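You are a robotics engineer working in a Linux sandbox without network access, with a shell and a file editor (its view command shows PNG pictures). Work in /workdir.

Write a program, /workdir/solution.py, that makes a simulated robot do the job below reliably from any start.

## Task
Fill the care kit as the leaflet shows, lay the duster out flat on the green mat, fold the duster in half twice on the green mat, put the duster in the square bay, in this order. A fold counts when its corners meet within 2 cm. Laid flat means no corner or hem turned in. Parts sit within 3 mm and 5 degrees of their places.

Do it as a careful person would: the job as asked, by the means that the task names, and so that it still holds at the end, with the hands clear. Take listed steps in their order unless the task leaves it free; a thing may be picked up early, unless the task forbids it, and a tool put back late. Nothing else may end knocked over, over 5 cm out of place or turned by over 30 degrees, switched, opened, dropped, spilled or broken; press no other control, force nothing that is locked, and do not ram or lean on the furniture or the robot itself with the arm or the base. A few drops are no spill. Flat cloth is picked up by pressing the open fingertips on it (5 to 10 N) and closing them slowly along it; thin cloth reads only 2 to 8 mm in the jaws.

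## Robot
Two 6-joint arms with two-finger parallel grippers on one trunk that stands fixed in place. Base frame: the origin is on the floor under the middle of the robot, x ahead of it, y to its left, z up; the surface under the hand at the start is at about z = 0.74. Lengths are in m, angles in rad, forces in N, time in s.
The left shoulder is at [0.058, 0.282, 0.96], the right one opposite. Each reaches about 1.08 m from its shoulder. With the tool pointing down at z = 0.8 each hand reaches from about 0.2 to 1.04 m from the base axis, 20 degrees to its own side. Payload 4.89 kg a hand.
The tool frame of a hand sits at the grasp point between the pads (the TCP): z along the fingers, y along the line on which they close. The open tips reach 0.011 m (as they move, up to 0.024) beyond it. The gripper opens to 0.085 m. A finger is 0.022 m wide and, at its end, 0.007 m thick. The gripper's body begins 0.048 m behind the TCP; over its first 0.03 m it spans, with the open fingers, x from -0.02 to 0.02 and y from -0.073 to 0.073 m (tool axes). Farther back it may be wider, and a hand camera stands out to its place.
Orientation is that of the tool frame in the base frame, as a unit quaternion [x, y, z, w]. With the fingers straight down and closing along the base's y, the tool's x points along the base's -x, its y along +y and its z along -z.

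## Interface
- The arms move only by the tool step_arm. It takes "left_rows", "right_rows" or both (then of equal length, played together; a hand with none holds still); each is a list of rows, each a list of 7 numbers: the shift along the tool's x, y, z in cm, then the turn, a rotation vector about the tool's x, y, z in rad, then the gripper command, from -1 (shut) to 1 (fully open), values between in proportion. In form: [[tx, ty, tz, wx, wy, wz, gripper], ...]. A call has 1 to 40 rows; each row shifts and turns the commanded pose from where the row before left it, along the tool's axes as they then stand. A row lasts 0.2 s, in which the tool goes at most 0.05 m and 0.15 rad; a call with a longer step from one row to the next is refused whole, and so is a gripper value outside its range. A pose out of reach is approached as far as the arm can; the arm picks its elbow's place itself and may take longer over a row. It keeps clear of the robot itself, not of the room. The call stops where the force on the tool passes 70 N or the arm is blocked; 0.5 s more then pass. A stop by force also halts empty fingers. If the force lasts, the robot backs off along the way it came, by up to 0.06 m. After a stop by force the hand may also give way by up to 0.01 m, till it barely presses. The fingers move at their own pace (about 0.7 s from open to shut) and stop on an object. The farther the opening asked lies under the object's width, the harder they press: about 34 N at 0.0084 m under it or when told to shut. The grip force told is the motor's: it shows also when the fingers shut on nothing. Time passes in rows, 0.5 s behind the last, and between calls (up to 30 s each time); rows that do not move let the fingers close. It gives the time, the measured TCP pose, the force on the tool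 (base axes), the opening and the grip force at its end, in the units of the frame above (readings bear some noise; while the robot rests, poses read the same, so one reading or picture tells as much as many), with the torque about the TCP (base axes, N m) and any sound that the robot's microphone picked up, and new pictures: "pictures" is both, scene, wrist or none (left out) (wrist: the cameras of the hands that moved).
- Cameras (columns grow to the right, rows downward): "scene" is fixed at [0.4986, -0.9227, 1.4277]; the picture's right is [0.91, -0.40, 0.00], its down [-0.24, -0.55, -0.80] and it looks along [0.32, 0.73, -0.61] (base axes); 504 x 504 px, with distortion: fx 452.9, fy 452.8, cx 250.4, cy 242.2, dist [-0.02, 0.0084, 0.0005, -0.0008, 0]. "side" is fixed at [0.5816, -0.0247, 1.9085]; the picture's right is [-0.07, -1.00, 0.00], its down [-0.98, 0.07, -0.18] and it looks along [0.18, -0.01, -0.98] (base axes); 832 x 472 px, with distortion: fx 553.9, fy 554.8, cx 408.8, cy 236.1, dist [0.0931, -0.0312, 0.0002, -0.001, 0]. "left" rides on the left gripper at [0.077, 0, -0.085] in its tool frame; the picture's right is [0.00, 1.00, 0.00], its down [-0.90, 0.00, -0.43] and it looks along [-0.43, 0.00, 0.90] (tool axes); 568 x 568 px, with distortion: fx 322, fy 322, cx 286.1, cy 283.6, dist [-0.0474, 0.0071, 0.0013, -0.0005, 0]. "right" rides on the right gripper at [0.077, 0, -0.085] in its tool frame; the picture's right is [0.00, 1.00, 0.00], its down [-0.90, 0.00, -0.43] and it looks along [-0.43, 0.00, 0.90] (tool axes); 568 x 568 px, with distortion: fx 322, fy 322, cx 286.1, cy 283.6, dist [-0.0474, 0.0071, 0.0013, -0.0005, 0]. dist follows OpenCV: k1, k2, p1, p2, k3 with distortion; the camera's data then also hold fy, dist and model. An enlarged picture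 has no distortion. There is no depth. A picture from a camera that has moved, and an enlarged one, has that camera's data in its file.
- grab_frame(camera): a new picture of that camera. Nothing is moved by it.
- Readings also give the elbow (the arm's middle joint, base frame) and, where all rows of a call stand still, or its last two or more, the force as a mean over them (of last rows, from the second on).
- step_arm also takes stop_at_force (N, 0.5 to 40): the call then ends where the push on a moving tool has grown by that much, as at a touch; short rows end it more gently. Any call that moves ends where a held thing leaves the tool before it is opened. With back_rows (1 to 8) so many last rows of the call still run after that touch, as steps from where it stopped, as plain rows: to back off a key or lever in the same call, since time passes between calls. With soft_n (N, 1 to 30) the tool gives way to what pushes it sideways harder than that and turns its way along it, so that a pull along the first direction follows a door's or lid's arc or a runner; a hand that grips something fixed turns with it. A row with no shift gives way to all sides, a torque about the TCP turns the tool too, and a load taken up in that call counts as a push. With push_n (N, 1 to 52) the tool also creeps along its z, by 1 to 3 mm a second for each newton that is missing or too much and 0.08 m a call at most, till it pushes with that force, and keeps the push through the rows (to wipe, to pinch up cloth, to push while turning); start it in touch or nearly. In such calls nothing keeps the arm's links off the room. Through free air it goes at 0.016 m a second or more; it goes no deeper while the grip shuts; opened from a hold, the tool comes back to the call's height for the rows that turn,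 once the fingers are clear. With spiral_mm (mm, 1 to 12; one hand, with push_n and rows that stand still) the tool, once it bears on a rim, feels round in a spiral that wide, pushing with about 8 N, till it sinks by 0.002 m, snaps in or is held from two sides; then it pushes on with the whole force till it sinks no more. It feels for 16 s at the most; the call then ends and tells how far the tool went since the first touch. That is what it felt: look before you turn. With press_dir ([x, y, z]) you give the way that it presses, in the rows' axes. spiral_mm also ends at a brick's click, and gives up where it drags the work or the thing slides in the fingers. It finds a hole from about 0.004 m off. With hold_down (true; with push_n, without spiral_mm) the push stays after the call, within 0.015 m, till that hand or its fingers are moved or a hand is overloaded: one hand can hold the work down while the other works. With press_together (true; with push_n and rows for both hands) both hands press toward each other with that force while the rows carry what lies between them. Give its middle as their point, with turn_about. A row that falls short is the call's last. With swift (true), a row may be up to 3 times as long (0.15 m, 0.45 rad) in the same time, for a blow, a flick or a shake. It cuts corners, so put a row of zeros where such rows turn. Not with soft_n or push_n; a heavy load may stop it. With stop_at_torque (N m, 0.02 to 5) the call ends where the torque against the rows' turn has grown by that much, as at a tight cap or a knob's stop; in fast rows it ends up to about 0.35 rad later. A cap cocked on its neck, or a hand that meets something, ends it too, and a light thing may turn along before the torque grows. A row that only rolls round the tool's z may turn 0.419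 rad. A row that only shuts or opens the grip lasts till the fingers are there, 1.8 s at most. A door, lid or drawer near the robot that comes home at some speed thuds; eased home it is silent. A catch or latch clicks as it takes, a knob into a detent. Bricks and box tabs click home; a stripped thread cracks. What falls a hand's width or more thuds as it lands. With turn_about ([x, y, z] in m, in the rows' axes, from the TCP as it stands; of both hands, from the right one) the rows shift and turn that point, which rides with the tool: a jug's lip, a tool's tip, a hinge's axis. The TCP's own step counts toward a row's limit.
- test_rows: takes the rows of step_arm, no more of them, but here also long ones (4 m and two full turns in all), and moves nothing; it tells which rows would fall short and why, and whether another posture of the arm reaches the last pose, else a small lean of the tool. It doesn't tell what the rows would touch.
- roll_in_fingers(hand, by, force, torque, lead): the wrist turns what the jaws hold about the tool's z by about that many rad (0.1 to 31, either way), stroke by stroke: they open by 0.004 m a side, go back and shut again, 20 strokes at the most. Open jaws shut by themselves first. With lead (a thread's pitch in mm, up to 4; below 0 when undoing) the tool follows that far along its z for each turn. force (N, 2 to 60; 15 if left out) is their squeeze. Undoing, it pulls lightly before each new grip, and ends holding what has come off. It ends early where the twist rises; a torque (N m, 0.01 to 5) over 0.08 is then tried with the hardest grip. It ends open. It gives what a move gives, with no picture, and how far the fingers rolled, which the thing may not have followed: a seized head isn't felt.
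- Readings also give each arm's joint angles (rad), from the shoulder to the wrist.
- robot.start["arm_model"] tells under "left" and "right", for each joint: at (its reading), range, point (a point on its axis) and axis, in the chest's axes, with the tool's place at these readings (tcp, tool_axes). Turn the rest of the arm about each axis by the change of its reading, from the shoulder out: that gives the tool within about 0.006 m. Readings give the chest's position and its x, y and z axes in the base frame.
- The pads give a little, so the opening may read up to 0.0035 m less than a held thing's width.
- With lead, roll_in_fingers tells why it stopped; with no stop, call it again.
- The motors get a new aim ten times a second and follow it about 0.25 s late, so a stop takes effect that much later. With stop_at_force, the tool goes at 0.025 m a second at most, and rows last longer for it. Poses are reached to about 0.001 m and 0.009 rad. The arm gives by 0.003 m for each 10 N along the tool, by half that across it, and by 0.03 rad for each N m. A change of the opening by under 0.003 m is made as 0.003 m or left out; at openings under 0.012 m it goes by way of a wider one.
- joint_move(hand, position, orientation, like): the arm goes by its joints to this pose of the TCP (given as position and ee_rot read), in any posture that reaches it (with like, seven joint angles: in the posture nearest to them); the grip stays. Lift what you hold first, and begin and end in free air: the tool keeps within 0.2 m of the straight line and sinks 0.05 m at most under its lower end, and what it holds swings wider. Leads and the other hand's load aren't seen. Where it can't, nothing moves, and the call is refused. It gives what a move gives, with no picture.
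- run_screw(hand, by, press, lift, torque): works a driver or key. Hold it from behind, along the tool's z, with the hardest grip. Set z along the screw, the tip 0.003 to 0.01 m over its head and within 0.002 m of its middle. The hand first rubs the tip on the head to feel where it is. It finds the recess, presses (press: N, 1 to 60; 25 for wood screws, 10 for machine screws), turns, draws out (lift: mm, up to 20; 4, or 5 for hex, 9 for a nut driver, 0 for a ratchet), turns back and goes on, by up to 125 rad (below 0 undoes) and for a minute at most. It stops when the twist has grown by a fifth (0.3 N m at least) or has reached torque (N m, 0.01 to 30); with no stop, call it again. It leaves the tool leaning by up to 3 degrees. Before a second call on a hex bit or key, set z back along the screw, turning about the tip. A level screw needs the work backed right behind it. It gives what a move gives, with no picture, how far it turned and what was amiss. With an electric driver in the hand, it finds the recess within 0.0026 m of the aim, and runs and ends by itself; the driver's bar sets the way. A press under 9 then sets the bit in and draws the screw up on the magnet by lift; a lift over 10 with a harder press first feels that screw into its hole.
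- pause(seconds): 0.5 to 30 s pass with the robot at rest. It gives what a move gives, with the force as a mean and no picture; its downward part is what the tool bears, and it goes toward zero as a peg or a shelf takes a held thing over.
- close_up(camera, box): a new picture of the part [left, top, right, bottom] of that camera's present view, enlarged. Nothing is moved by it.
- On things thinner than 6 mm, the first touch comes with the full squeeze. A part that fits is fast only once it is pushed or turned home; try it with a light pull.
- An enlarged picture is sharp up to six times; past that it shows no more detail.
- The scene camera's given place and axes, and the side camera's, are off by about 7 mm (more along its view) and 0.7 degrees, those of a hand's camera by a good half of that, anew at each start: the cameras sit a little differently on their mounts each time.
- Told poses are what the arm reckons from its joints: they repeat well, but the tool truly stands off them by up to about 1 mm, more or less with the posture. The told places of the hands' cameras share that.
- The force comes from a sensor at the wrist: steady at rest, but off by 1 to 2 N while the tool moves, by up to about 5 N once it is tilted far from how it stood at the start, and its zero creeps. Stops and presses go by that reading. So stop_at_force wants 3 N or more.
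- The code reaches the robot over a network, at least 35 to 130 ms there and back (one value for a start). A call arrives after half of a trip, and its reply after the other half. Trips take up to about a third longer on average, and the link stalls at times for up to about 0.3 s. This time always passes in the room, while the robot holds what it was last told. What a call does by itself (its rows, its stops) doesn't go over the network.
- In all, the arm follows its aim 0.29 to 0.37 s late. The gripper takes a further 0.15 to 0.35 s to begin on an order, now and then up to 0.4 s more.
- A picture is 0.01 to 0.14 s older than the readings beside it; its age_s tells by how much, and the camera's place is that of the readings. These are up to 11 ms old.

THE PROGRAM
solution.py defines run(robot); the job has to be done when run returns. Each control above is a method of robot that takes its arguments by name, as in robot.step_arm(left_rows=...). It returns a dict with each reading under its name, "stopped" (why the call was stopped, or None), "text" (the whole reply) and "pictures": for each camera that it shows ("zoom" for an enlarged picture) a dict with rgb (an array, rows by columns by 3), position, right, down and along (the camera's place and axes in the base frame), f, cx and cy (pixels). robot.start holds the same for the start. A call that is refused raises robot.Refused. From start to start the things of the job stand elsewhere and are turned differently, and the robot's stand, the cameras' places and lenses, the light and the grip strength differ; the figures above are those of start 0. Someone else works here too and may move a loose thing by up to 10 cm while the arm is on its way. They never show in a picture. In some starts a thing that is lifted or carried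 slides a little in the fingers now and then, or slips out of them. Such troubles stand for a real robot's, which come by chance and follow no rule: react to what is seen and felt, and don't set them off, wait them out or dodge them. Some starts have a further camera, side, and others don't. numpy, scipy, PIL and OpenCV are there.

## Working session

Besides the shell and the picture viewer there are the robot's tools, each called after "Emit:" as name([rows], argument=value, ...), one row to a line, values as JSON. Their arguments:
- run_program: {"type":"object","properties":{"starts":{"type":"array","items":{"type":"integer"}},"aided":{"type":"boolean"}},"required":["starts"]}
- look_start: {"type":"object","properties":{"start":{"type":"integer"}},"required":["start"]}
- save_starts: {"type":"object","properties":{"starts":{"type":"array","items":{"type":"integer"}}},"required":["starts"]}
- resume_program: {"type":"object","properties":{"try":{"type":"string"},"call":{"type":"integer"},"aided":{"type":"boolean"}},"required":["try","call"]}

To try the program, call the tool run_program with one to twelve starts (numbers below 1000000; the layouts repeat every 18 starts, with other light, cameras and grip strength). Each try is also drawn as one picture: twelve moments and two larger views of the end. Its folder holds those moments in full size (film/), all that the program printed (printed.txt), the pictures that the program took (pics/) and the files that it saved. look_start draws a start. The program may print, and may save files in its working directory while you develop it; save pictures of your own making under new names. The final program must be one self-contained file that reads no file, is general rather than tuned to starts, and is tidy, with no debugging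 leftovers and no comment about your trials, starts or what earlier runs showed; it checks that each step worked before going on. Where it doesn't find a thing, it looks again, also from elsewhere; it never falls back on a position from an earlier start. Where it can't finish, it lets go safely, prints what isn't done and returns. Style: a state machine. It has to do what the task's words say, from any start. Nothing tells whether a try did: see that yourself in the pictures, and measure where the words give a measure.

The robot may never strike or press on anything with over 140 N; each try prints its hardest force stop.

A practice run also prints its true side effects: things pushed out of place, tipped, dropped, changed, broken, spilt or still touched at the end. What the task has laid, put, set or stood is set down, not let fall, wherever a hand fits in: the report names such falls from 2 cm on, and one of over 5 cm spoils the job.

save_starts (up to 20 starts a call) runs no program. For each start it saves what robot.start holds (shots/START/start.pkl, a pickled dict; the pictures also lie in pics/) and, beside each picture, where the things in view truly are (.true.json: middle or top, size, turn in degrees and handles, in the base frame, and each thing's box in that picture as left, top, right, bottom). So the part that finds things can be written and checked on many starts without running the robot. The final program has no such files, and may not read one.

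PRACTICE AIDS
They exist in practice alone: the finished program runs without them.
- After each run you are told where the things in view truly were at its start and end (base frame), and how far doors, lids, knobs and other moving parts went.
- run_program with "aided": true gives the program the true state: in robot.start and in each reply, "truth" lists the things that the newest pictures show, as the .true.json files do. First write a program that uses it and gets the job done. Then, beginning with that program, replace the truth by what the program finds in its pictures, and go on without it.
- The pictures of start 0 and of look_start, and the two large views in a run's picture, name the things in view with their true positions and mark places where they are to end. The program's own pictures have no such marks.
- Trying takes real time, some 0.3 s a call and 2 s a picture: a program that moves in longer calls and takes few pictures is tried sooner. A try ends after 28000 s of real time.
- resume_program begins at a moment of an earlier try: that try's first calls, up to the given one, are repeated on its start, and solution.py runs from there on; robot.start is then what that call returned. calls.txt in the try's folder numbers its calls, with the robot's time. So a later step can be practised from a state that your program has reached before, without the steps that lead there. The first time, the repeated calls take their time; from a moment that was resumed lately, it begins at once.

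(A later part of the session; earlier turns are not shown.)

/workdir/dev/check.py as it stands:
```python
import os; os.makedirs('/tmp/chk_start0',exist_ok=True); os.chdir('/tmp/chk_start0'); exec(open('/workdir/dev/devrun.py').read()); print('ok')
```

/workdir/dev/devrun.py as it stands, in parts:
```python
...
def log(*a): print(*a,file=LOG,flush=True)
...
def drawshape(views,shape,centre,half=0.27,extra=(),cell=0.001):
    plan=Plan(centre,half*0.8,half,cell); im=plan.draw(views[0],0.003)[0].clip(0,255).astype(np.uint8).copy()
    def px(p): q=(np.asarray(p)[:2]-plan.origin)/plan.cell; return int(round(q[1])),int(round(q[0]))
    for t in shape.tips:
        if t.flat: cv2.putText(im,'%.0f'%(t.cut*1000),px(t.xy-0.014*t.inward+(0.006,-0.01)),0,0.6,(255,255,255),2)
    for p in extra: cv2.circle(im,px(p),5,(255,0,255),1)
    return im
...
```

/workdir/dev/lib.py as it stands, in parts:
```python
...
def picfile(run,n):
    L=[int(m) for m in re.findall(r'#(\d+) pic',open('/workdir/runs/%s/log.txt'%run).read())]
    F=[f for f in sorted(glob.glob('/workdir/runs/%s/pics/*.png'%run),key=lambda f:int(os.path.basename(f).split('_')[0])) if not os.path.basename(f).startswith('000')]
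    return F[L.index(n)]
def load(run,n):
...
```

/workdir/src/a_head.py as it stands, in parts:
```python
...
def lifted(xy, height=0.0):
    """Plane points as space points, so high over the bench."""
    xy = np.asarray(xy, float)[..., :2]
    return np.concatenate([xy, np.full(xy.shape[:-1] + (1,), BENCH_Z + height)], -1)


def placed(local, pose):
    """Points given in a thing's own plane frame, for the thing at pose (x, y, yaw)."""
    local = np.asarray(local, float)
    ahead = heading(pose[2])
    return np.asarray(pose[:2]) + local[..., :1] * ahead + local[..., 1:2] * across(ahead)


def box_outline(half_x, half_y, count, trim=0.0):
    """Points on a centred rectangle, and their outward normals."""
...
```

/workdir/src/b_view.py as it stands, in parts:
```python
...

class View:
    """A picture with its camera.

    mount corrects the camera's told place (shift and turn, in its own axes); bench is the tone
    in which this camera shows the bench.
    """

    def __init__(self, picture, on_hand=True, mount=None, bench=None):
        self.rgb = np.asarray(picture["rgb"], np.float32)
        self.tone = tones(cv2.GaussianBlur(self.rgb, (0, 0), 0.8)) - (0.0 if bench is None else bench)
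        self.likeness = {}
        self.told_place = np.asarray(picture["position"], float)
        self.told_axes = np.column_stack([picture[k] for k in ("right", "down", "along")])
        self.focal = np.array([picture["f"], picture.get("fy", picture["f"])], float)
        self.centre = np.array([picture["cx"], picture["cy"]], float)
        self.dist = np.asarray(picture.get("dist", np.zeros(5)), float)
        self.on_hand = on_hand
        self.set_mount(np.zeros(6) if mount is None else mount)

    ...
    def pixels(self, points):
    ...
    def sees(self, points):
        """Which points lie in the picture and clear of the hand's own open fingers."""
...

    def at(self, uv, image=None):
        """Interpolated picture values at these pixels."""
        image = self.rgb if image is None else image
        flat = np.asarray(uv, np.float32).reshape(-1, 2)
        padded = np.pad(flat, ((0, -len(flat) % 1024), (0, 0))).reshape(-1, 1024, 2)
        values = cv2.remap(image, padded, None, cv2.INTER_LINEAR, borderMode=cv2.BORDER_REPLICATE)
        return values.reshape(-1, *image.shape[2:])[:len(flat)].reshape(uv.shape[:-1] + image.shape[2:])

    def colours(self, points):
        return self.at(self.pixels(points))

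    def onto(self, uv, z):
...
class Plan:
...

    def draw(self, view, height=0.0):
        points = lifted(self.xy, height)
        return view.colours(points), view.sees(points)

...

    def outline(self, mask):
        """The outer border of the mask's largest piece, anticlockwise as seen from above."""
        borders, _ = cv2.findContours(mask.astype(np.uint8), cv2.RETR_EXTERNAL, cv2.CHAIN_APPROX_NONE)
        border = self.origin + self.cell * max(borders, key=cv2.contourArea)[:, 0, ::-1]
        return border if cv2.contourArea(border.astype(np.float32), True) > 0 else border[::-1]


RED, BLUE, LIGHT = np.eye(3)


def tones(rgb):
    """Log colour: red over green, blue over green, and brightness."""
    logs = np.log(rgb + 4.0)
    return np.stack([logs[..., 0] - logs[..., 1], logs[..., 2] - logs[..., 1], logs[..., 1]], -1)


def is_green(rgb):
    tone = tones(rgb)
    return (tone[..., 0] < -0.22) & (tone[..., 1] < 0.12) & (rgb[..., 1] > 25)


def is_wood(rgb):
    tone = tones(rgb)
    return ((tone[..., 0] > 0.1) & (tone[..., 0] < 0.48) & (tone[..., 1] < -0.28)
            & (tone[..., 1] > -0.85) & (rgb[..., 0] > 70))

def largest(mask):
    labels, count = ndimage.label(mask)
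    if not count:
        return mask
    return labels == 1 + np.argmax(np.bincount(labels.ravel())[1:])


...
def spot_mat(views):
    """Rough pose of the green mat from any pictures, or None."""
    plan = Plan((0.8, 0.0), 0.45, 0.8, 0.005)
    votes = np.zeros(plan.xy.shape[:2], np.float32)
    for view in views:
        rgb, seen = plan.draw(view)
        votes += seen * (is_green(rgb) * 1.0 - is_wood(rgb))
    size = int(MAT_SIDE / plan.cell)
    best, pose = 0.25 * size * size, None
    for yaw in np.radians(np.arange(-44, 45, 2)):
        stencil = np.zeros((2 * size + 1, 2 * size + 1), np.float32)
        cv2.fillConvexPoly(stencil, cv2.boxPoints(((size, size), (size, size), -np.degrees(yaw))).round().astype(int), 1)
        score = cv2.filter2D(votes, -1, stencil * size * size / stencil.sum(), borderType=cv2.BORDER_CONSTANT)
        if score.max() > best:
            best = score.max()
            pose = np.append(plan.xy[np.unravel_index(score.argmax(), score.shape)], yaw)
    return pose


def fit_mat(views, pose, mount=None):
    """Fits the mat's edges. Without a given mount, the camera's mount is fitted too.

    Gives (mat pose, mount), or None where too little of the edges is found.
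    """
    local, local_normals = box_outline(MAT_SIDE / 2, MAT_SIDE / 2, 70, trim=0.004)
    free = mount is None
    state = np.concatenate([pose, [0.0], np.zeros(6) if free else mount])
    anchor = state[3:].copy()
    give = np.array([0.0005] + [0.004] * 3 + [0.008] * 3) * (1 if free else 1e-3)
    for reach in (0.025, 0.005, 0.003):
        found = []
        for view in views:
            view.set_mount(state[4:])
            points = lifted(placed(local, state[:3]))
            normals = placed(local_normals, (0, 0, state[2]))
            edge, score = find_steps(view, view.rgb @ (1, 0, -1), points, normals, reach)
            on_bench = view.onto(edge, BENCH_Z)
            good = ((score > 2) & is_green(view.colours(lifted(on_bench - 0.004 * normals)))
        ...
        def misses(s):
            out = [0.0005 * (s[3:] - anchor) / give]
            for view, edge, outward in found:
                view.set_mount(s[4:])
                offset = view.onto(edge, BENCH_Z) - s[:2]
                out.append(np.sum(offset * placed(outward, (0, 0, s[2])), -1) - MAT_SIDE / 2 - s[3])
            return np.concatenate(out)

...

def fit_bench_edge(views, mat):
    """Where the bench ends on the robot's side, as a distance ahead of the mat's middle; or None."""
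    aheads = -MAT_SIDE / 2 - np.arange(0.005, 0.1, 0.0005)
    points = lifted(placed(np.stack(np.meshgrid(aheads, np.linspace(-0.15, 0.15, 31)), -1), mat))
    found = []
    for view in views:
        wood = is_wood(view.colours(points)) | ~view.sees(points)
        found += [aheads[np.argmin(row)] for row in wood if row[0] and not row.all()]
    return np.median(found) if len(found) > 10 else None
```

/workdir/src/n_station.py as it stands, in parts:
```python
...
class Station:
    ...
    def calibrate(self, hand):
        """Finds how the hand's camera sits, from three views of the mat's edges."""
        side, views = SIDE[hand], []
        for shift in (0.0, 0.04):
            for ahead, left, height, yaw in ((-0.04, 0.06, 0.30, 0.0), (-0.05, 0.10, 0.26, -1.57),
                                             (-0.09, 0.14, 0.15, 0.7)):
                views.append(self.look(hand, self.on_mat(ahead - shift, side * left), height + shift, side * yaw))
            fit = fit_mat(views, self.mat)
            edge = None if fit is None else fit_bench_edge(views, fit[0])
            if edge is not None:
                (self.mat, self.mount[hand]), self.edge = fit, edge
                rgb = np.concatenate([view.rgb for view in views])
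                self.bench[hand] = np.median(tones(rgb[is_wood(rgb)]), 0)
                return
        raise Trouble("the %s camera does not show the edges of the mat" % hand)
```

```bash
cd /workdir; cat src/c_parts.py src/d_tray.py src/p_kit.py
```

```text
# ---------------------------------------------------------------- the parts of the kit

# Colours as limits (weights, low, high) on a pixel's tone less the bench's tone.
PAINTS = {
    "beech": ((RED + 0.25 * BLUE + 0.05 * LIGHT, 0.032, 0.13), (BLUE, -0.22, 0.14), (LIGHT, -0.7, 0.6)),
    "shaded beech": ((RED, 0.02, 0.18), (BLUE, -0.28, -0.09), (LIGHT, -1.4, -0.3)),
    "lid": ((RED, -1.6, -0.33), (BLUE - 0.2 * RED, 0.24, 0.36)),
    "steel": ((RED, -0.36, -0.14), (BLUE, 0.26, 0.52), (LIGHT, -0.45, 1.2)),
    "amber": ((RED, 0.2, 0.6), (BLUE, -0.9, -0.1), (LIGHT, -1.4, -0.15)),
    "label": ((RED, -0.18, -0.05), (BLUE, 0.12, 0.32), (LIGHT, -0.6, 0.7)),
    "black": ((RED, -0.28, -0.05), (BLUE, 0.22, 0.52), (LIGHT, -2.2, -0.65)),
    "felt": ((RED, -0.18, -0.04), (BLUE, 0.06, 0.3), (LIGHT, -0.9, 0.5)),
    "rosewood": ((RED + 0.3 * BLUE, 0.09, 0.55), (BLUE, -0.14, 0.42), (LIGHT, -1.8, -0.55)),
}


def likeness(view, paint):
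    """For each pixel, from 0 to 1, how much of it shows the paint."""
    if paint not in view.likeness:
        within = [(view.tone @ weights > low) & (view.tone @ weights < high)
                  for weights, low, high in PAINTS[paint]]
        view.likeness[paint] = cv2.GaussianBlur(np.all(within, 0).astype(np.float32), (0, 0), 0.8)
    return view.likeness[paint]


def lathed(paints, *profile):
    """Surface samples of a turned shape, its profile given as (radius, height) from below."""
    points, facets = [], []
    for a, b in zip(np.array(profile[:-1]), np.array(profile[1:])):
        count = int(np.ceil(norm(b - a) / 0.0025))
        for share in (np.arange(count) + 0.5) / count:
            radius, height = a + share * (b - a)
            around = ring(int(radius * 2000) + 6)
            slope = (b - a) * 2 * np.pi * radius / count / len(around)
            points.append(np.column_stack([radius * around, np.full(len(around), height)]))
            facets.append(np.column_stack([slope[1] * around, np.full(len(around), -slope[0])]))
    return paints, np.concatenate(points), np.concatenate(facets)


def block(paints, half, height, faces):
    """Surface samples of a box whose middle is so high: of its faces across the given axes."""
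    points, facets = [], []
    for axis in faces:
        counts = np.where(np.arange(3) == axis, 1, np.ceil(np.divide(half, 0.00125))).astype(int)
        grid = (np.indices(counts).reshape(3, -1).T + 0.5) / counts * 2 - 1
        for normal in (np.eye(3)[axis], -np.eye(3)[axis])[:1 + (axis < 2)]:
            points.append((grid + normal) * half + height * UP)
            facets.append(np.tile(normal * 4 * np.prod(half) / half[axis] / len(grid), (len(grid), 1)))
    return paints, np.concatenate(points), np.concatenate(facets)


class Part:
    """Size, grasp height of the fingertips, pocket (in the tray's frame) and looks of a part."""

    def __init__(self, name, length, width, height, tips, pocket, skin):
        self.name, self.length, self.width, self.height = name, length, width, height
        self.tips, self.pocket, self.skin = tips, np.array(pocket), skin
        self.round = length == width


PARTS = (
    Part("brush", 0.076, 0.032, 0.032, 0.0165, (0.1032, 0.0086),
         [block(["beech"], (0.037, 0.015, 0.007), 0.0245, (2,)),
          block(["beech", "shaded beech"], (0.0375, 0.0155, 0.006), 0.0235, (0, 1))]),
    Part("tin", 0.055, 0.055, 0.026, 0.0145, (0.1032, 0.0657),
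         [lathed(["lid"], (0.0205, 0.026), (0.0, 0.026)),
          lathed(["steel"], (0.0275, 0.022), (0.0265, 0.0255), (0.0245, 0.026))]),
    Part("slicker", 0.024, 0.024, 0.062, 0.019, (0.1032, -0.0794),
         [lathed(["rosewood"], (0.0, 0.0), (0.012, 0.0), (0.012, 0.058), (0.009, 0.062), (0.0, 0.062))]),
    Part("bottle", 0.034, 0.034, 0.078, 0.019, (0.1032, -0.0375),
         [lathed(["amber", "label"], (0.0, 0.0), (0.017, 0.0), (0.017, 0.046)),
          lathed(["amber", "black"], (0.017, 0.046), (0.017, 0.052), (0.012, 0.059)),
          lathed(["black"], (0.0105, 0.061), (0.0105, 0.078), (0.0, 0.078))]),
)


def match_part(part, views, poses, floor, lying):
    """For each pose (x, y, yaw): the area in pixels that fits the part's looks, and the whole area."""
    fitting, whole = np.zeros((2, len(poses)))
    turns = Rot.from_euler("z", poses[:, 2:]) * Rot.from_euler("y", np.pi / 2 * lying)
    turns = turns.as_matrix().transpose(0, 2, 1)
    middles = lifted(poses, floor + (part.width if lying else part.height) / 2)[:, None]
    for paints, points, facets in part.skin:
        points, facets = middles + (points - part.height / 2 * UP) @ turns, facets @ turns
        for view in views:
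            rays = view.place - points
            area = np.maximum(np.sum(facets * rays, -1), 0) / norm(rays) ** 3 * view.focal[0] ** 2
            area *= view.sees(points) & (points[..., 2] > BENCH_Z + INSERT_HEIGHT * (floor > 0))
            uv = view.pixels(points)
            fitting += np.sum(area * np.max([view.at(uv, likeness(view, p)) for p in paints], 0), -1)
            whole += area.sum(-1)
    return fitting, whole


def fit_part(part, views, start, floor=0.0, lying=False):
    """Climbs from the place start to the pose that fits best. Gives (pose, fitting area, share)."""
    turnable = lying or not part.round
    poses = np.array([[*start, yaw] for yaw in np.arange(0, 2 * np.pi, 0.4 if turnable else 7)])
    moves = np.vstack([np.zeros(3), np.pad(ring(6), ((0, 0), (0, 1)))] + [(0, 0, 25), (0, 0, -25)] * turnable)
    step = 0.008
    for count in range(40):
        fitting, whole = match_part(part, views, poses, floor, lying)
        best = np.argmax(2 * fitting - whole)
        pose, area, share = poses[best], fitting[best], fitting[best] / (whole[best] + 1e-9)
        if count and best == 0:
            step /= 2
        if step < 0.0002:
            break
        poses = pose + step * moves
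    return pose, area, share


def spot_part(part, view, region):
    """Rough places, best first, where the picture shows the part's main paint within the plan region."""
    points = lifted(region.xy, part.height * 0.8)
    paint = part.skin[0][0][0]
    votes = view.at(view.pixels(points), likeness(view, paint)) * view.sees(points)
    votes = ndimage.gaussian_filter(votes, 0.3 * part.width / region.cell, mode="constant")
    peaks = (votes == ndimage.maximum_filter(votes, int(0.05 / region.cell))) & (votes > 0.2)
    return region.xy[peaks][np.argsort(-votes[peaks])][:4]


# ---------------------------------------------------------------- the tray

TRAY_HALF = np.array([0.15, 0.105])
TRAY_WALL, TRAY_HEIGHT, TRAY_FLOOR = 0.004, 0.022, 0.005
INSERT_HEIGHT, INSERT_EDGE = 0.017, 0.06
BAY_MIDDLE, BAY_HALF = np.array([-0.042, 0.0]), 0.1


def spot_tray(view, mat):
    """Rough pose of the tray, its pockets at the far end, or None."""
    plan = Plan(placed((0.0, -0.33), mat), 0.3, 0.3, 0.003)
    points = lifted(plan.xy, INSERT_HEIGHT)
    felt, hide = (view.at(view.pixels(points), likeness(view, paint)) for paint in ("felt", "rosewood"))
    votes = view.sees(points) * (2 * np.maximum(felt, hide) - 1).astype(np.float32)
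    size = TRAY_HALF[::-1] * 2 / plan.cell
    best, pose = 0.3 * size.prod(), None
    for yaw in mat[2] + np.radians(np.arange(-40, 41, 2)):
        stencil = np.zeros((131, 131), np.float32)
        cv2.fillConvexPoly(stencil, cv2.boxPoints(((65, 65), size, -np.degrees(yaw))).round().astype(int), 1)
        score = cv2.filter2D(votes, -1, stencil * size.prod() / stencil.sum(), borderType=cv2.BORDER_CONSTANT)
        if score.max() > best:
            best = score.max()
            pose = np.append(plan.xy[np.unravel_index(score.argmax(), score.shape)], yaw)
    return pose


def tray_edges(view, pose, empty):
    """Edges of the tray as (image that rises across them, points, normals, least slope, weight)."""
    rim, outward = box_outline(*(TRAY_HALF - TRAY_WALL), 40, trim=0.01)
    facing = np.sum((view.place[:2] - placed(rim, pose)) * placed(outward, (0, 0, pose[2])), -1) < 0
    foot = np.where(rim[:, 0] > INSERT_EDGE, INSERT_HEIGHT, TRAY_FLOOR)
    not_felt = ~morph(np.abs(view.tone @ RED + 0.1) < 0.14, cv2.MORPH_OPEN, 3)
    yield not_felt, np.column_stack([rim, np.where(facing, foot, TRAY_HEIGHT)]), outward, 0.05, 0.3
    step = np.column_stack([np.full(30, INSERT_EDGE), np.linspace(-0.09, 0.09, 30), np.full(30, INSERT_HEIGHT)])
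    yield view.rgb.sum(-1), step, np.tile((1.0, 0.0), (30, 1)), 2.0, 0.5
    for part in empty:
        if part.round:
            outward = ring(48)
            border = outward * (part.width / 2 + 0.0006)
        else:
            border, outward = box_outline(0.0367, 0.0157, 12, trim=0.003)
        points = np.column_stack([border + part.pocket, np.full(len(border), INSERT_HEIGHT)])
        yield view.rgb.sum(-1), points, outward, 2.0, 1.0


def fit_tray(view, pose, empty):
    """Fits the tray's walls and the pockets of the parts in empty. Gives its pose, or None.

    The tray's level is left a little free: that takes up the camera's error in depth.
    """
    state = np.append(pose, 0.0)
    for reach in (0.012, 0.005, 0.002, 0.0015):
        rows = []
        for image, local, normals, least, weight in tray_edges(view, state, empty):
            points = lifted(placed(local, state), state[3]) + local[:, 2:] * UP
            edge, slope = find_steps(view, image, points, placed(normals, (0, 0, state[2])), reach)
            rows.append(np.hstack([edge, local, weight * normals])[slope > least])
        edge, local, normals = np.split(np.concatenate(rows), (2, 5), axis=1)
        if np.abs(normals).sum(0).min() < 8:
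            return None

        def misses(s):
            off = view.onto(edge, BENCH_Z + s[3] + local[:, 2]) - placed(local, s)
            return np.append(np.sum(off * placed(normals, (0, 0, s[2])), -1), 0.05 * s[3])

        state = least_squares(misses, state, loss="cauchy", f_scale=reach / 6, x_scale=0.001, max_nfev=25).x
    return state[:3] if np.median(np.abs(misses(state))) < 0.0004 and abs(state[3]) < 0.008 else None


# ---------------------------------------------------------------- filling the kit

Sighting = namedtuple("Sighting", "pose floor lying")
PLAY = 0.022
SKIM = 0.015


class Kit:
    """The states that put the four parts into their pockets, in the order of the leaflet."""

    def __init__(self, station, then):
        self.station, self.arms, self.then = station, station.arms, then
        self.waiting = list(PARTS)
        self.seen = {}
        self.heap = np.zeros((0, 2))
        self.tray = None
        self.foot = 0.0
        self.tries = Counter()

    @property
    def part(self):
        return self.waiting[0]

    # ---- states

    def find_part(self):
        """Finds the next part and decides what it needs."""
        if not self.waiting:
            return self.check_kit
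        self.tries[self.part] += 1
        if self.tries[self.part] > 12:
            raise Trouble("the %s cannot be brought into its pocket" % self.part.name)
        if self.tray is None:
            self.measure_tray()
        for hand, view in self.search():
            for xy in self.candidates(self.part, view):
                sighting = self.inspect(self.part, xy, view)
                if sighting is not None:
                    self.seen[self.part] = sighting
                    if sighting.lying:
                        return self.stand_part_up
                    return self.insert_part if self.is_staged(sighting) else self.stage_part
        raise Trouble("the %s is not to be seen" % self.part.name)

    def stage_part(self):
        """Brings the part to a free spot on the mat, where the right hand can take it squarely."""
        pose, floor, _ = self.seen[self.part]
        hand = self.hand_for(pose)
        yaw, width = self.freest_grasp(pose, floor)
        if self.grasp(hand, pose, floor, yaw, width):
            self.bring_to_stage(hand, floor)
        return self.find_part

    def insert_part(self):
        """Centres the part between the right hand's fingers, carries it over and seats it."""
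        part, pose = self.part, self.seen[self.part].pose
        self.measure_tray(part)
        pocket = placed(part.pocket, self.tray)
        final = self.tray[2] + np.pi / 2 * part.round
        yaw = final if part.round else wrap(pose[2], np.pi)
        if not self.grasp("right", pose, 0.0, yaw - np.copysign(np.pi / 2, yaw), part.length):
            return self.find_part
        self.let_go("right", part.length, part.height - part.tips + 0.008)
        if not self.grasp("right", self.arms.place("right"), 0.0, yaw, part.width, look=False):
            return self.find_part
        rest = self.arms.place("right")[2]
        if not self.carry("right", 0.0, pocket, tool(final)):
            return self.find_part
        if self.seat(pocket, tool(final), rest + TRAY_FLOOR):
            self.let_go("right", part.width - 0.014, part.height - part.tips + 0.012)
            return self.check_part
        self.bring_to_stage("right", self.arms.place("right")[2] - rest)
        return self.find_part

    def check_part(self):
        """Presses lightly on the part: it is home if its top is at the right height, over its pocket."""
        top = BENCH_Z + TRAY_FLOOR + self.part.height + tip_reach(SHUT)
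        self.arms.move("right", Aim(gap=SHUT))
        self.arms.move("right", Aim([*self.arms.place("right")[:2], top - 0.004], speed=CREEP / 2), stop_at_force=5)
        low_enough = self.arms.place("right")[2] < top + 0.0025
        if self.is_seated(self.part, self.view_pockets()) and low_enough:
            self.seen.pop(self.waiting.pop(0))
        else:
            self.seen[self.part] = Sighting(np.append(placed(self.part.pocket, self.tray), 0.0), TRAY_FLOOR, False)
        return self.find_part

    def check_kit(self):
        view = self.view_pockets()
        self.heap = np.zeros((0, 2))
        self.waiting = [part for part in PARTS if not self.is_seated(part, view)]
        return self.find_part if self.waiting else self.then

    def stand_part_up(self):
        raise Trouble("the %s has fallen over" % self.part.name)

    # ---- looking

    def search(self):
        """Pictures in which the part may be: first where it was last, then all over the bench."""
        last = self.seen.get(self.part)
        if last is not None and self.tries[self.part] > 1:
            hand = self.hand_for(last.pose)
            yield hand, self.station.look(hand, last.pose[:2] - (0.03, 0.0), 0.22)
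        for hand, ahead, left, height, yaw in (
                ("left", -0.09, 0.33, 0.30, 0.0), ("right", -0.06, -0.15, 0.30, 0.0),
                ("left", -0.02, 0.45, 0.26, 1.2), ("left", -0.02, 0.2, 0.26, -1.2),
                ("right", -0.04, -0.45, 0.28, 0.0), ("right", 0.03, -0.1, 0.28, 1.2)):
            view = self.station.look(hand, self.station.on_mat(ahead, left), height, yaw)
            self.note_obstacles(view)
            yield hand, view

    def bench_plan(self):
        return Plan(self.station.on_mat(0.02, 0.0), 0.25, 0.75, 0.004)

    def candidates(self, part, view):
        """Places where the view may show the part, best first."""
        fits = [max((fit_part(part, [view], xy, lying=lying) for lying in (False, part.height > 0.04)),
                    key=lambda fit: fit[2]) for xy in spot_part(part, view, self.bench_plan())]
        return [pose for pose, area, share in sorted(fits, key=lambda fit: -fit[2]) if share > 0.45 and area > 100]

    def note_obstacles(self, view):
        for part in self.waiting[1:]:
            for pose in self.candidates(part, view)[:1]:
                self.seen[part] = Sighting(pose, 0.0, False)
        plan = Plan(self.station.on_mat(0.05, 0.25), 0.27, 0.5, 0.01)
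        points = lifted(plan.xy, 0.02)
        yellow = view.at(view.pixels(points), is_yellow(view).astype(np.float32)) * view.sees(points) > 0.5
        self.heap = np.vstack([self.heap[~view.sees(lifted(self.heap, 0.02))],
                               plan.xy[morph(yellow, cv2.MORPH_OPEN, 1)]])

    def inspect(self, part, pose, wide_view):
        """Looks at a place from close by. Gives how the part stands or lies there, or None."""
        hand = self.hand_for(pose)
        views = [self.station.look(hand, pose[:2] + (0.03, 0.0), CLEAR), wide_view]
        floors = (TRAY_FLOOR, INSERT_HEIGHT, TRAY_HEIGHT + 0.004) if self.over_tray(pose[:2], 0.01) else (0.0,)
        fits = [(*fit_part(part, views, pose[:2], floor, lying), floor, lying)
                for floor in floors for lying in {False, part.height > 0.04}]
        pose, _, share, floor, lying = max(fits, key=lambda fit: fit[1] * (2 - 1 / (fit[2] + 1e-6)))
        return Sighting(pose, floor, lying) if share > 0.55 else None

    def measure_tray(self, part=None):
        """Finds the tray; exactly so round the part's pocket."""
        station = self.station
        for attempt in range(4):
            if self.tray is None or attempt:
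                view = station.look("right", station.on_mat(-0.02 - 0.04 * (attempt // 2), -0.31), 0.25)
                rough = spot_tray(view, station.mat)
                self.tray = None if rough is None else fit_tray(view, rough, self.waiting)
            if self.tray is not None and part is not None:
                view = station.look("right", placed(part.pocket, self.tray), CLEAR, np.pi / 2 * (attempt % 2))
                self.tray = fit_tray(view, self.tray, self.waiting)
            if self.tray is not None:
                return
        raise Trouble("the tray is not to be seen")

    def view_pockets(self):
        for _ in range(2):
            view = self.station.look("right", placed((0.105, -0.015), self.tray), CLEAR + 0.01, self.tray[2])
            pose = fit_tray(view, self.tray, self.waiting[1:])
            if pose is not None:
                self.tray = pose
                break
            self.tray = None
            self.measure_tray()
        return view

    def is_seated(self, part, view):
        pocket = placed(part.pocket, self.tray)
        pose, _, share = fit_part(part, [view], pocket, TRAY_FLOOR)
        return share > 0.5 and norm(pose[:2] - pocket) < 0.004

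    # ---- planning

    def hand_for(self, pose):
        left = pose[1] - self.station.mat[1]
        return "right" if left < -0.1 or left < 0.1 and stretch_of("right", pose) < 0.87 else "left"

    def over_tray(self, xy, margin):
        local = placed(np.asarray(xy) - self.tray[:2], (0, 0, -self.tray[2]))
        return (np.abs(local) < TRAY_HALF + margin).all(-1)

    def obstacles(self):
        """All but the part in work, as upright cylinders: rows of x, y, radius, height."""
        rows = [(*xy, 0.008, 0.04) for xy in self.heap]
        rim = placed(box_outline(*TRAY_HALF, 16)[0], self.tray)
        rows += [(*xy, 0.002, TRAY_HEIGHT) for xy in rim]
        for part in PARTS:
            if part not in self.waiting:
                pose, floor = np.append(placed(part.pocket, self.tray), self.tray[2]), TRAY_FLOOR
            elif part is not self.part and part in self.seen:
                pose, floor, _ = self.seen[part]
            else:
                continue
            for along in np.linspace(-0.5, 0.5, 4) * (part.length - part.width):
                rows.append((*placed((along, 0.0), pose), part.width / 2, floor + part.height))
        return np.array(rows)

    def room_at(self, xy):
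        things = self.obstacles()
        return np.min(norm(things[:, :2] - xy[:2]) - things[:, 2])

    def is_staged(self, sighting):
        return sighting.floor == 0 and self.hand_for(sighting.pose) == "right" and self.room_at(sighting.pose) > 0.08

    def hand_room(self, xy, yaw, gap, tips, things):
        """For each obstacle, how far it stays from a hand with its tips so high at the places xy."""
        rise = things[:, 3] - tips
        span = np.interp(rise, (0.0, 0.03, 0.045, 0.06), (gap / 2 + 0.009, gap / 2 + 0.012, gap / 2 + 0.03, 0.072))
        half = np.column_stack([np.interp(rise, (0.03, 0.06), (0.012, 0.02)), span])
        local = placed(things[:, :2] - np.asarray(xy)[..., None, :2], (0, 0, -yaw))
        return np.where(rise > -0.003, norm(np.maximum(np.abs(local) - half, 0)) - things[:, 2], 1.0)

    def freest_grasp(self, pose, floor):
        """The hand's yaw that leaves most room to the neighbours, and the width held at that yaw."""
        part, things = self.part, self.obstacles()
        if part.round:
            choices = [(yaw, part.width, 0.004 * abs(yaw)) for yaw in np.radians(np.arange(-90, 91, 15))]
        else:
            choices = [(wrap(pose[2], np.pi), part.width, 0.0), (wrap(pose[2] + np.pi / 2, np.pi), part.length, 0.02)]
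        return max(choices, key=lambda c: min(
            0.025, self.hand_room(pose, c[0], min(c[1] + PLAY, OPEN), floor + part.tips, things).min()) - c[2])[:2]

    def way(self, start, goal, yaws):
        """A short, low way for the held part: its places, and how high its foot must be at each."""
        part, things = self.part, self.obstacles()
        best = None
        for bend in np.vstack([[(start + goal) / 2], Plan((start + goal) / 2, 0.2, 0.2, 0.04).xy.reshape(-1, 2)]):
            if not -0.17 < bend[0] - self.station.mat[0] < 0.12:
                continue
            way = np.vstack([np.linspace(start, bend, 13)[:-1], np.linspace(bend, goal, 13)])
            room = norm(things[:, :2] - way[:, None]) - things[:, 2] - part.length / 2
            for yaw in yaws:
                room = np.minimum(room, self.hand_room(way, yaw, part.width, part.tips + SKIM, things))
            tight = room < np.minimum(0.015, np.minimum(room[0], room[-1]) - 0.003).clip(0.003)
            heights = ndimage.maximum_filter1d(np.max(tight * things[:, 3], 1), 3) + SKIM
            cost = np.sum(norm(np.diff(way, axis=0)) * (1 + 60 * heights[1:]))
            if best is None or cost < best[0]:
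                best = cost, way, heights
        return best[1:]

    # ---- handling

    def grasp(self, hand, pose, floor, yaw, width, look=True):
        """Takes hold of the part from above. Tells whether the fingers hold it."""
        part, arms, gap = self.part, self.arms, min(width + PLAY, OPEN)
        place = lifted(pose, floor + part.tips + tip_reach(width))
        above = place + (part.height - part.tips + 0.008) * UP
        if look:
            self.station.make_room(hand, place)
            if not arms.move(hand, *arms.approach(hand, above, tool(yaw), gap), Aim()):
                return False
            now, _, share = fit_part(part, [self.station.snap(hand)], pose[:2], floor)
            if share < 0.45 or norm(now[:2] - pose[:2]) > 0.005:
                return False
        else:
            arms.move(hand, Aim(above, tool(yaw), gap))
        if arms.move(hand, Aim(place, speed=CREEP), stop_at_force=4):
            arms.move(hand, Aim(gap=width - 0.01))
            if abs(arms.width(hand) - width) < 0.004:
                return True
        self.let_go(hand, width)
        return False

    def let_go(self, hand, width, rise=None):
        here = self.arms.place(hand)
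        rise = BENCH_Z + CLEAR - here[2] if rise is None else rise
        self.arms.move(hand, Aim(gap=min(width + PLAY, OPEN)), Aim(), Aim(here + max(rise, 0) * UP, speed=CARRY))

    def carry(self, hand, floor, goal, turn=None):
        """Carries the held part, whose foot is floor high now, until it hangs low over goal."""
        arms = self.arms
        start, width = arms.place(hand), arms.width(hand)
        self.station.make_room(hand, goal)
        turns = [arms.turn(hand)] + [turn] * (turn is not None)
        way, heights = self.way(start[:2], goal, [yaw_of(t) for t in turns])
        heights[0] = max(heights[0], floor + SKIM * (floor <= TRAY_FLOOR))
        heights = np.maximum(heights, self.over_tray(way, 0.0) * (TRAY_HEIGHT + 0.01))
        places = np.column_stack([way, start[2] - floor + heights])
        keep = [0] + [i for i in range(1, len(way) - 1) if norm(places[i - 1] + places[i + 1] - 2 * places[i]) > 1e-6]
        aims = [Aim(place, turn if i else None, speed=CARRY) for i, place in enumerate(places[keep + [-1]])]
        if arms.move(hand, *aims) and abs(arms.width(hand) - width) < 0.003:
            self.foot = heights[-1]
            return True
        self.lost(hand, width)
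        return False

    def lost(self, hand, width):
        """The part has left the fingers: they open and rise, and it will be sought below them."""
        self.seen[self.part] = Sighting(np.append(self.arms.place(hand)[:2], 0.0), 0.0, False)
        self.let_go(hand, width)

    def bring_to_stage(self, hand, floor):
        """Sets the held part down on a free spot of the mat that both hands reach."""
        arms, mat = self.arms, self.station.mat
        spots = [placed((ahead, left - 0.3 * mat[1]), mat) for ahead in (-0.09, -0.04) for left in (-0.03, 0.02, -0.08)]
        spot = max(spots, key=lambda xy: min(self.room_at(xy), 0.11))
        width = arms.width(hand)
        if self.carry(hand, floor, spot):
            arms.move(hand, Aim(arms.place(hand) - (self.foot + 0.01) * UP, speed=CREEP), stop_at_force=3)
            self.lost(hand, width)

    def seat(self, pocket, turn, level):
        """Lowers the held part into its pocket; level is the TCP's height with the part home."""
        arms, width = self.arms, self.arms.width("right")

        def sunk():
            return arms.place("right")[2] < level + 0.007 and abs(arms.width("right") - width) < 0.003

        mouth = np.append(pocket, level + INSERT_HEIGHT - TRAY_FLOOR + 0.004)
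        arms.move("right", Aim(mouth, turn, speed=CREEP), stop_at_force=3)
        arms.settle("right", np.append(pocket, arms.place("right")[2]), turn, 0.0004)
        arms.move("right", Aim(arms.place("right") - 0.02 * UP, speed=CREEP / 2), stop_at_force=4)
        if not sunk():
            arms.move("right", Aim(rows=8), push_n=8)
        if not sunk():
            arms.move("right", Aim(rows=3), push_n=8, spiral_mm=4)
        return sunk()
```

```bash
cd /workdir; grep -n "\.draw(\|\.colours(\|\.cells(" src/*.py dev/devrun.py | cut -c1-140; python3 - <<'E'
p='src/b_view.py'; s=open(p).read()
def rep(a,b):
    global s
    assert s.count(a)==1,a
    s=s.replace(a,b)
rep('''class View:
    """A picture with its camera.

    mount corrects the camera's told place (shift and turn, in its own axes); bench is the tone
    in which this camera shows the bench.
    """
''','''RED, BLUE, LIGHT = np.eye(3)
BENCH_TONE = np.array([0.24, -0.48, 4.92])


def tones(rgb):
    """Log colour: red over green, blue over green, and brightness."""
    logs = np.log(rgb + 4.0)
    return np.stack([logs[..., 0] - logs[..., 1], logs[..., 2] - logs[..., 1], logs[..., 1]], -1)


class View:
    """A picture with its camera.

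    mount corrects the camera's told place (shift and turn, in its own axes). bench is the tone in
    which this camera shows the bench; all tones are reckoned from it, which takes out a colour cast.
    """
''')
rep("0.8)) - (0.0 if bench is None else bench)","0.8)) - (BENCH_TONE if bench is None else bench)")
rep('''    def at(self, uv, image=None):
        """Interpolated picture values at these pixels."""
        image = self.rgb if image is None else image
''','''    def at(self, uv, image):
        """Interpolated values of an image of the picture's size at these pixels."""
''')
rep('''    def colours(self, points):
        return self.at(self.pixels(points))
''','''    def tones_at(self, points):
        return self.at(self.pixels(points), self.tone.astype(np.float32))
''')
rep(s[s.index('    def draw(self, view'):s.index('    def outline(self, mask)')],'')
rep(s[s.index('RED, BLUE, LIGHT = np.eye(3)\n\n\ndef tones'):s.index('def largest')],'''def is_green(tone):
    return (tone @ RED < -0.35) & (tone @ BLUE < 0.6) & (tone @ LIGHT > -1.6)


def is_wood(tone, cast=0.3):
    """Whether a tone is the bench's, seen with so much colour cast at most."""
    return (np.abs(tone @ RED) < cast) & (np.abs(tone @ BLUE) < 0.2 + cast / 2) & (tone @ LIGHT > -0.85)


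''')
rep('''        rgb, seen = plan.draw(view)
        votes += seen * (is_green(rgb) * 1.0 - is_wood(rgb))
''','''        tone = view.tones_at(lifted(plan.xy))
        votes += view.sees(lifted(plan.xy)) * (is_green(tone) * 1.0 - is_wood(tone))
''')
s=s.replace('view.colours(','view.tones_at(')
rep('''def fit_mat(views, pose, mount=None):
    """Fits the mat's edges. Without a given mount, the camera's mount is fitted too.

    Gives (mat pose, mount), or None where too little of the edges is found.
    """''','''def fit_mat(views, pose):
    """Fits the mat's edges and the camera's mount. Gives both, or None where too little of the edges is found."""''')
rep('''    free = mount is None
    state = np.concatenate([pose, [0.0], np.zeros(6) if free else mount])
    anchor = state[3:].copy()
    give = np.array([0.0005] + [0.004] * 3 + [0.008] * 3) * (1 if free else 1e-3)
''','''    state = np.concatenate([pose, np.zeros(7)])
    give = np.array([0.0005] + [0.004] * 3 + [0.008] * 3)
''')
rep("(s[3:] - anchor) / give","s[3:] / give")
rep('''def fit_bench_edge(views, mat):''','''def bench_tone(views, mat):
    """The tone in which one camera shows the bench: first that of a line round the mat, then of all that is like it."""
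    line = lifted(placed(box_outline(MAT_SIDE / 2 + 0.008, MAT_SIDE / 2 + 0.008, 50)[0], mat))
    samples = np.concatenate([view.tones_at(line)[view.sees(line)] for view in views])
    rough = np.median(samples[is_wood(samples)], 0) * (1, 1, 0)
    samples = np.concatenate([view.tone for view in views]) - rough
    return BENCH_TONE + rough + np.median(samples[is_wood(samples, 0.1)], 0)


def fit_bench_edge(views, mat):''')
open(p,'w').write(s)
p='src/n_station.py'; s=open(p).read()
rep('''                rgb = np.concatenate([view.rgb for view in views])
                self.bench[hand] = np.median(tones(rgb[is_wood(rgb)]), 0)
''','''                self.bench[hand] = bench_tone(views, self.mat)
''')
open(p,'w').write(s)
p='dev/devrun.py'; s=open(p).read()
rep("im=plan.draw(views[0],0.003)[0]","im=views[0].at(views[0].pixels(lifted(plan.xy,0.003)),views[0].rgb)")
open(p,'w').write(s)
E
cat > dev/t_cal2.py <<'E'
exec(open('/workdir/dev/lib.py').read())
def raw(run,n):
    f=picfile(run,n); p=json.load(open(f[:-3]+'json')); p['rgb']=cv2.imread(f)[:,:,::-1]; return View(p)
for i in range(18):
    s=pickle.load(open(f'/workdir/shots/{i}/start.pkl','rb'))
    print(i,spot_mat([View(p,c in HANDS) for c,p in s['pictures'].items() if c!='side']),end='; ')
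print()
for d in sorted(glob.glob('/workdir/runs/051_*')):
    run=os.path.basename(d); C=pickle.load(open(d+'/cal.pkl','rb')); L=[int(m) for m in re.findall(r'#(\d+) pic',open(d+'/log.txt').read())]
    for h,ns in (('left',L[:3]),('right',L[3:6])):
        vs=[raw(run,n) for n in ns]; r=fit_mat(vs,C['mat']+(0.008,-0.01,0.02))
        print(run,h,r[0],None if C['mount'][h] is None else np.round(1000*(r[1]-C['mount'][h]),1),round(fit_bench_edge(vs,r[0]),4),bench_tone(vs,r[0])-(0 if C['bench'][h] is None else C['bench'][h]))
E
timeout 500 python3 dev/t_cal2.py
```

```text
src/b_view.py:82:        return view.colours(points), view.sees(points)
src/b_view.py:159:        rgb, seen = plan.draw(view)
src/b_view.py:191:            good = ((score > 2) & is_green(view.colours(lifted(on_bench - 0.004 * normals)))
src/b_view.py:192:                    & is_wood(view.colours(lifted(on_bench + 0.004 * normals))))
src/b_view.py:218:        wood = is_wood(view.colours(points)) | ~view.sees(points)
dev/devrun.py:53:    plan=Plan(centre,half*0.8,half,cell); im=plan.draw(views[0],0.003)[0].clip(0,255).astype(np.uint8).copy()
0 [ 0.795 -0.105  0.   ]; 1 [ 0.79  -0.005  0.   ]; 2 [ 0.79 -0.02  0.  ]; 3 [0.79  0.035 0.   ]; 4 [ 0.785 -0.115  0.   ]; 5 [ 0.785 -0.105  0.   ]; 6 [0.785 0.045 0.   ]; 7 [ 0.79 -0.02  0.  ]; 8 [ 0.795 -0.105  0.   ]; 9 [0.805 0.06  0.   ]; 10 [ 0.79  -0.115  0.   ]; 11 [ 0.795 -0.11   0.   ]; 12 [ 0.785 -0.06   0.   ]; 13 [ 0.8  -0.08  0.  ]; 14 [ 0.795 -0.01   0.   ]; 15 [ 0.79  -0.105  0.   ]; 16 [ 0.795 -0.11   0.   ]; 17 [0.78 0.09 0.  ]; 
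051_start84 left [ 0.7906 -0.0601  0.0014] [-0.  -0.  -0.  -0.   0.  -0.1] -0.2125 [-0.0007  0.0023 -0.0015]
051_start84 right [ 0.7904 -0.0608  0.0018] [ 0.   0.  -0.   0.  -0.  -0.1] -0.211 [-0.0004  0.0013 -0.0092]
051_start85 left [ 0.7912 -0.1104  0.0006] [ 0.   0.   0.   0.  -0.   0.1] -0.212 [-0.0008  0.0028 -0.0025]
051_start85 right [ 0.7902 -0.1086  0.0004] [-0.1  0.1 -0.2  0.   0.2 -0.1] -0.2125 [-0.0009  0.0036 -0.013 ]
051_start86 left [ 0.791  -0.0104  0.0014] [-0.  0.  0.  0. -0.  0.] -0.211 [-0.001   0.0038 -0.0051]
051_start86 right [ 0.7905 -0.0097 -0.0035] [-0.   0.  -0.1 -0.   0.1  0. ] -0.2135 [-0.0014  0.0054 -0.0171]
051_start87 left [ 0.79   -0.1101 -0.002 ] [ 0. -0. -0. -0. -0.  0.] -0.2125 [ 0.0001 -0.0001 -0.0036]
051_start87 right [ 0.7905 -0.1108  0.0023] [-0.  0.  0.  0.  0. -0.] -0.212 [ 0.0014 -0.0045 -0.0077]
051_start88 left [ 0.7906 -0.1104 -0.0002] [ 0.   0.   0.1  0.1  0.  -0.1] -0.2125 [-0.0004  0.0018 -0.0007]
051_start88 right [ 0.79   -0.1106  0.0021] None -0.2085 [ 0.0272 -0.2991  5.0142]
051_start89 left [ 0.7894  0.0901 -0.001 ] [ 0.1  0.1 -0.2  0.  -0.2  0. ] -0.21 [-0.     -0.0003 -0.0032]
051_start89 right [ 0.7914  0.0865 -0.0085] [-0.1  2.  -4.   4.  -2.2  0.7] -0.2165 [ 0.0001  0.0001 -0.0146]
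051_start90 left [ 0.7898 -0.1098  0.0002] [-0.  0. -0. -0.  0. -0.] -0.2105 [-0.0007  0.0015 -0.001 ]
051_start90 right [ 0.7899 -0.1101  0.0016] [-0.  0. -0.  0.  0. -0.] -0.211 [-0.0012  0.0039 -0.0171]
051_start91 left [ 0.79   -0.01   -0.0002] [ 0.   0.  -0.1  0.  -0.1  0.1] -0.2125 [-0.0007  0.003  -0.005 ]
051_start91 right [ 0.7909 -0.0097 -0.0012] [-0.1  0.  -0.2  0.   0.2 -0. ] -0.2115 [-0.0007  0.0024 -0.0108]
051_start92 left [ 0.7912 -0.0092  0.0099] [-0.  0. -0.  0.  0. -0.] -0.2135 [-0.0013  0.0026  0.0016]
051_start92 right [ 0.788  -0.0091  0.0057] [ 0.1  0.2  0.1  0.3 -0.3 -0. ] -0.207 [-0.001   0.0035 -0.0127]
051_start93 left [ 0.7903  0.0391 -0.0013] [ 0.   0.  -0.1  0.  -0.1  0.2] -0.2115 [-0.0008  0.0017 -0.005 ]
051_start93 right [ 0.791   0.0376 -0.0032] [ 0.2 -0.1  0.6 -0.1 -0.5  0.1] -0.2105 [-0.002   0.0051 -0.0037]
051_start94 left [ 0.7904 -0.1112 -0.0039] [-0.  -0.1  0.1 -0.1  0.2 -0.3] -0.213 [-0.0008  0.0008 -0.0047]
051_start94 right [ 0.7891 -0.1094 -0.0037] [ 0.   0.   0.   0.  -0.  -0.1] -0.2125 [-0.0012  0.0052 -0.0189]
051_start95 left [ 0.791  -0.1105  0.0009] [ 0. -0.  0. -0. -0. -0.] -0.2125 [-0.0007  0.0032 -0.0015]
051_start95 right [ 0.791  -0.1098 -0.0025] [ 0.  0.  0.  0. -0. -0.] -0.212 [-0.0016  0.0076 -0.013 ]
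```

```bash
cd /workdir; python3 dev/ops.py 051 | cut -c1-1500
```

```text
start84 [0:0.28] corner [1:0.38] hem [2:0.46] hem [3:0.47] hem [4:0.46] hem [5:0.51] hem [6:0.46] hem [7:0.91 285x288 c[3,11,8,8] z 0 0 7 0] smooth [8:0.95 291x292 c[5,1,5,5] z 0 0 8 0] turn_r [9:0.87 281x282 c[5,5,10,9] z 0 0 10 0] untuck [10:0.88 282x282 c[5,5,10,9] z 0 0 10 0] hem [11:0.91 278x292 c[6,8,10,6] z 0 0 0 0] smooth [12:0.95 290x292 c[4,2,3,5] z 0 0 1 0] [13:0.84] stretc [14:0.84] hem [15:0.91 284x283 c[0,5,12,4] z 0 0 1 0] smooth

start85 [0:0.26] corner [1:0.40] hem [2:0.43] hem [3:0.87 288x276 c[7,4,2,9] z 0 0 0 1] smooth [4:0.95 293x289 c[2,5,3,6] z 0 0 5 1] hem-FAIL [5:0.70] hem [6:0.66] hem [7:0.89 284x288 c[5,1,6] z 0 0 6 0] smooth [8:0.95 291x290 c[3,4,1,5] z 4 0 6 1] [9:0.86 272x273 c[4,8,3,0] z 2 0 5 3] stretc [10:0.86 272x271 c[3,8,3,0] z 2 0 5 3] hem [11:0.90 274x291 c[8,8,3,10] z 4 0 0 3] smooth [12:0.95 291x290 c[3,7,3,2] z 3 0 2 4] [13:0.94 287x288 c[4,7,4,3] z 2 0 1 3] stretc [14:0.49 148x293 F1 3D7 xy3 z 1 4 7 0] [15:0.48 146x295 F1 3D8 xy8 z 2 2 4 0] [16:0.26 156x149 F2 3D19 xy18 z 6 5 0 2]

start86 [0:0.24] corner [1:0.53] hem [2:0.86 264x295 c[8,2,1,1] z 7 7 0 3] smooth [3:0.91 290x292 c[4,3,2,3] z 4 6 1 2] hem [4:0.97 290x296 c[3,5,1,4] z 0 0 0 0] smooth [5:0.98 295x294 c[3,3,3,3] z 1 3 1 0] [6:0.98 295x296 c[2,1,3,4] z 5 3 0 0] stretc [7:0.51 149x300 F1 3D5 xy5 z 0 0 1 2] [8:0.48 145x293 F1 3D9 xy8 z 0 0 2 4] [9:0.28 157x160 F2 3D45 xy45 z 4 5 1 1]

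start87 [0:0.18] corner [1:0.30] hem [2:0.50] hem [3:0.65] hem [4:0.93 289x290 c[2,10,1,33] z 6 9 0 0] smooth [5:0.94 291x292 c[3,10,3,36] z 5 9 0 0] brush_ [6:0.95 291x294 c[3,6,1,21] z 6 9 0 0] untuck [7:0.96 294x294 c[2,6,2,35] z 4 9 0 0] hem [8:0.92 283x294 c[4,8,1,21] z 8 8 0 0] smooth [9:0.96 294x295 c[2,7,2,33] z 9 10 0 0] brush_ [10:0.96 293x295 c[3,7,2,32] z 9 10 0 0] hem [11:0.92 273x295 c[6,7,4,10] z 7 10 0 0] smooth [12:0.96 294x296 c[1,8,1,22] z 5 10 5 0] brush_ [13:0.96 292x297 c[0,7,1,32] z 5 10 1 0] untuck

start88 

start89 [0:0.24] corner [1:0.39] hem [2:0.44] hem [3:0.90 280x289 c[6,5,5,4] z 0 0 0 0] smooth [4:0.96 293x293 c[1,5,2,0] z 0 0 1 3] [5:0.96 291x294 c[2,6,3,4] z 0 0 1 3] stretc [6:0.50 148x297 F1 3D6 xy2 z 0 3 5 6] [7:0.48 144x297 F1 3D8 xy6 z 0 2 5 6] [8:0.26 155x150 F2 3D23 xy21 z 0 6 8 0]

start90 [0:0.17] corner-FAIL [1:0.18] corner [2:0.26] hem [3:0.39] hem-FAIL [4:0.37] hem [5:0.45] hem [6:0.94 288x291 c[2,1,4,3] z 19 0 0 5] smooth [7:0.94 292x290 c[1,1,5,2] z 17 0 0 3] hem [8:0.86 264x287 c[4,6,5,7] z 16 0 0 0] hem [9:0.94 287x291 c[2,8,8,3] z 5 0 4 3] smooth [10:0.96 292x292 c[1,4,3,2] z 6 2 0 2] [11:0.96 292x292 c[2,1,3,1] z 3 0 0 0] stretc [12:0.49 147x294 F1 3D3 xy3 z 4 0 1 6] [13:0.48 144x295 F1 3D8 xy8 z 3 0 0 7] [14:0.26 156x150 F2 3D19 xy18 z 4 2 0 7]

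start91 [0:0.17] corner [1:0.42] hem [2:0.41] hem-FAIL [3:0.40] hem [4:0.52] hem [5:0.94 285x294 c[6,11,0,5] z 7 11 0 0] smooth [6:0.97 294x294 c[2,10,4,2] z 7 11 1 0] brush_ [7:0.97 293x293 c[3,6,4,3] z 7 9 1 0] [8:0.98 294x296 c[2,5,3,5] z 5 7 1 0] stretc [9:0.50 148x297 F1 3D7 xy3 z 0 0 7 6] [10:0.49 144x298 F1 3D10 xy6 z 0 0 8 5] [11:0.26 154x151 F2 3D21 xy19 z 2 1 10 0]

start92 [0:0.23] corner [1:0.45] hem [2:0.53] hem [3:0.93 287x287 c[11,7,1,1] z 6 10 0 1] smooth [4:0.95 292x288 c[11,4,2,2] z 5 10 0 2] brush_ [5:0.95 291x289 c[7,4,2,3] z 5 11 0 2] turn_r [6:0.93 289x287 c[2,4,9,2] z 5 11 0 2] untuck [7:0.95 293x289 c[2,8,4,2] z 4 11 0 1] [8:0.88 278x277 c[2,11,4,5] z 5 12 0 1] stretc [9:0.88 278x277 c[1,12,4,5] z 5 12 0 1] hem [10:0.89 280x280 c[3,3,0,1] z 4 10 2 2] smooth [11:0.94 291x287 c[3,7,1,4] z 5 11 0 1] [12:0.96 293x292 c[1,8,1,3] z 4 11 0 1] stretc [13:0.49 147x294 F1 3D6 xy2 z 6 0 1 4] [14:0.42] [15:0.25]

start93 [0:0.18] corner [1:0.41] hem [2:0.43] hem [3:0.66] hem [4:0.93 286x288 c[4,3,6,1] z 0 0 8 0] smooth [5:0.95 293x291 c[3,3,3,1] z 0 0 7 0] [6:0.95 291x291 c[4,3,3,2] z 0 0 4 0] stretc [7:0.49 148x295 F1 3D4 xy4 z 4 2 0 3] [8:0.47 142x295 F1 3D2 xy2 z 6 1 0 6] [9:0.26 155x149 F2 3D19 xy18 z 8 0 3 8]

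start94 [0:0.19] corner [1:0.34] hem [2:0.45] hem [3:0.95 291x292 c[3,4,2,3] z 0 3 11 1] smooth [4:0.96 294x291 c[5,1,1,2] z 0 3 11 2] [5:0.95 291x290 c[5,2,2,3] z 0 2 0 2] stretc [6:0.49 148x294 F1 3D4 xy2 z 2 5 2 0] [7:0.47 146x288 F1 3D6 xy3 z 2 7 2 0] [8:0.27 161x151 F2 3D36 xy36 z 0 10 5 2]

start95 [0:0.27] corner [1:0.35] hem [2:0.44] hem-FAIL [3:0.46] hem [4:0.85 285x280 c[1,3,1] z 4 0 0 0] hem [5:0.90 277x291 c[9,17,2,7] z 1 0 10 0] smooth [6:0.96 293x290 c[3,12,4,0] z 5 0 8 0] brush_ [7:0.96 293x291 c[4,13,4,1] z 5 0 8 0] turn_r [8:0.95 293x290 c[14,3,6,4] z 5 0 9 0] untuck [9:0.96 294x291 c[3,5,3,1] z 4 0 6 0] [10:0.95 290x290 c[4,4,5,3] z 5 0 5 0] stretc [11:0.49 148x295 F1 3D7 xy2 z 7 0 0 1] [12:0.20] [13:0.24]
```

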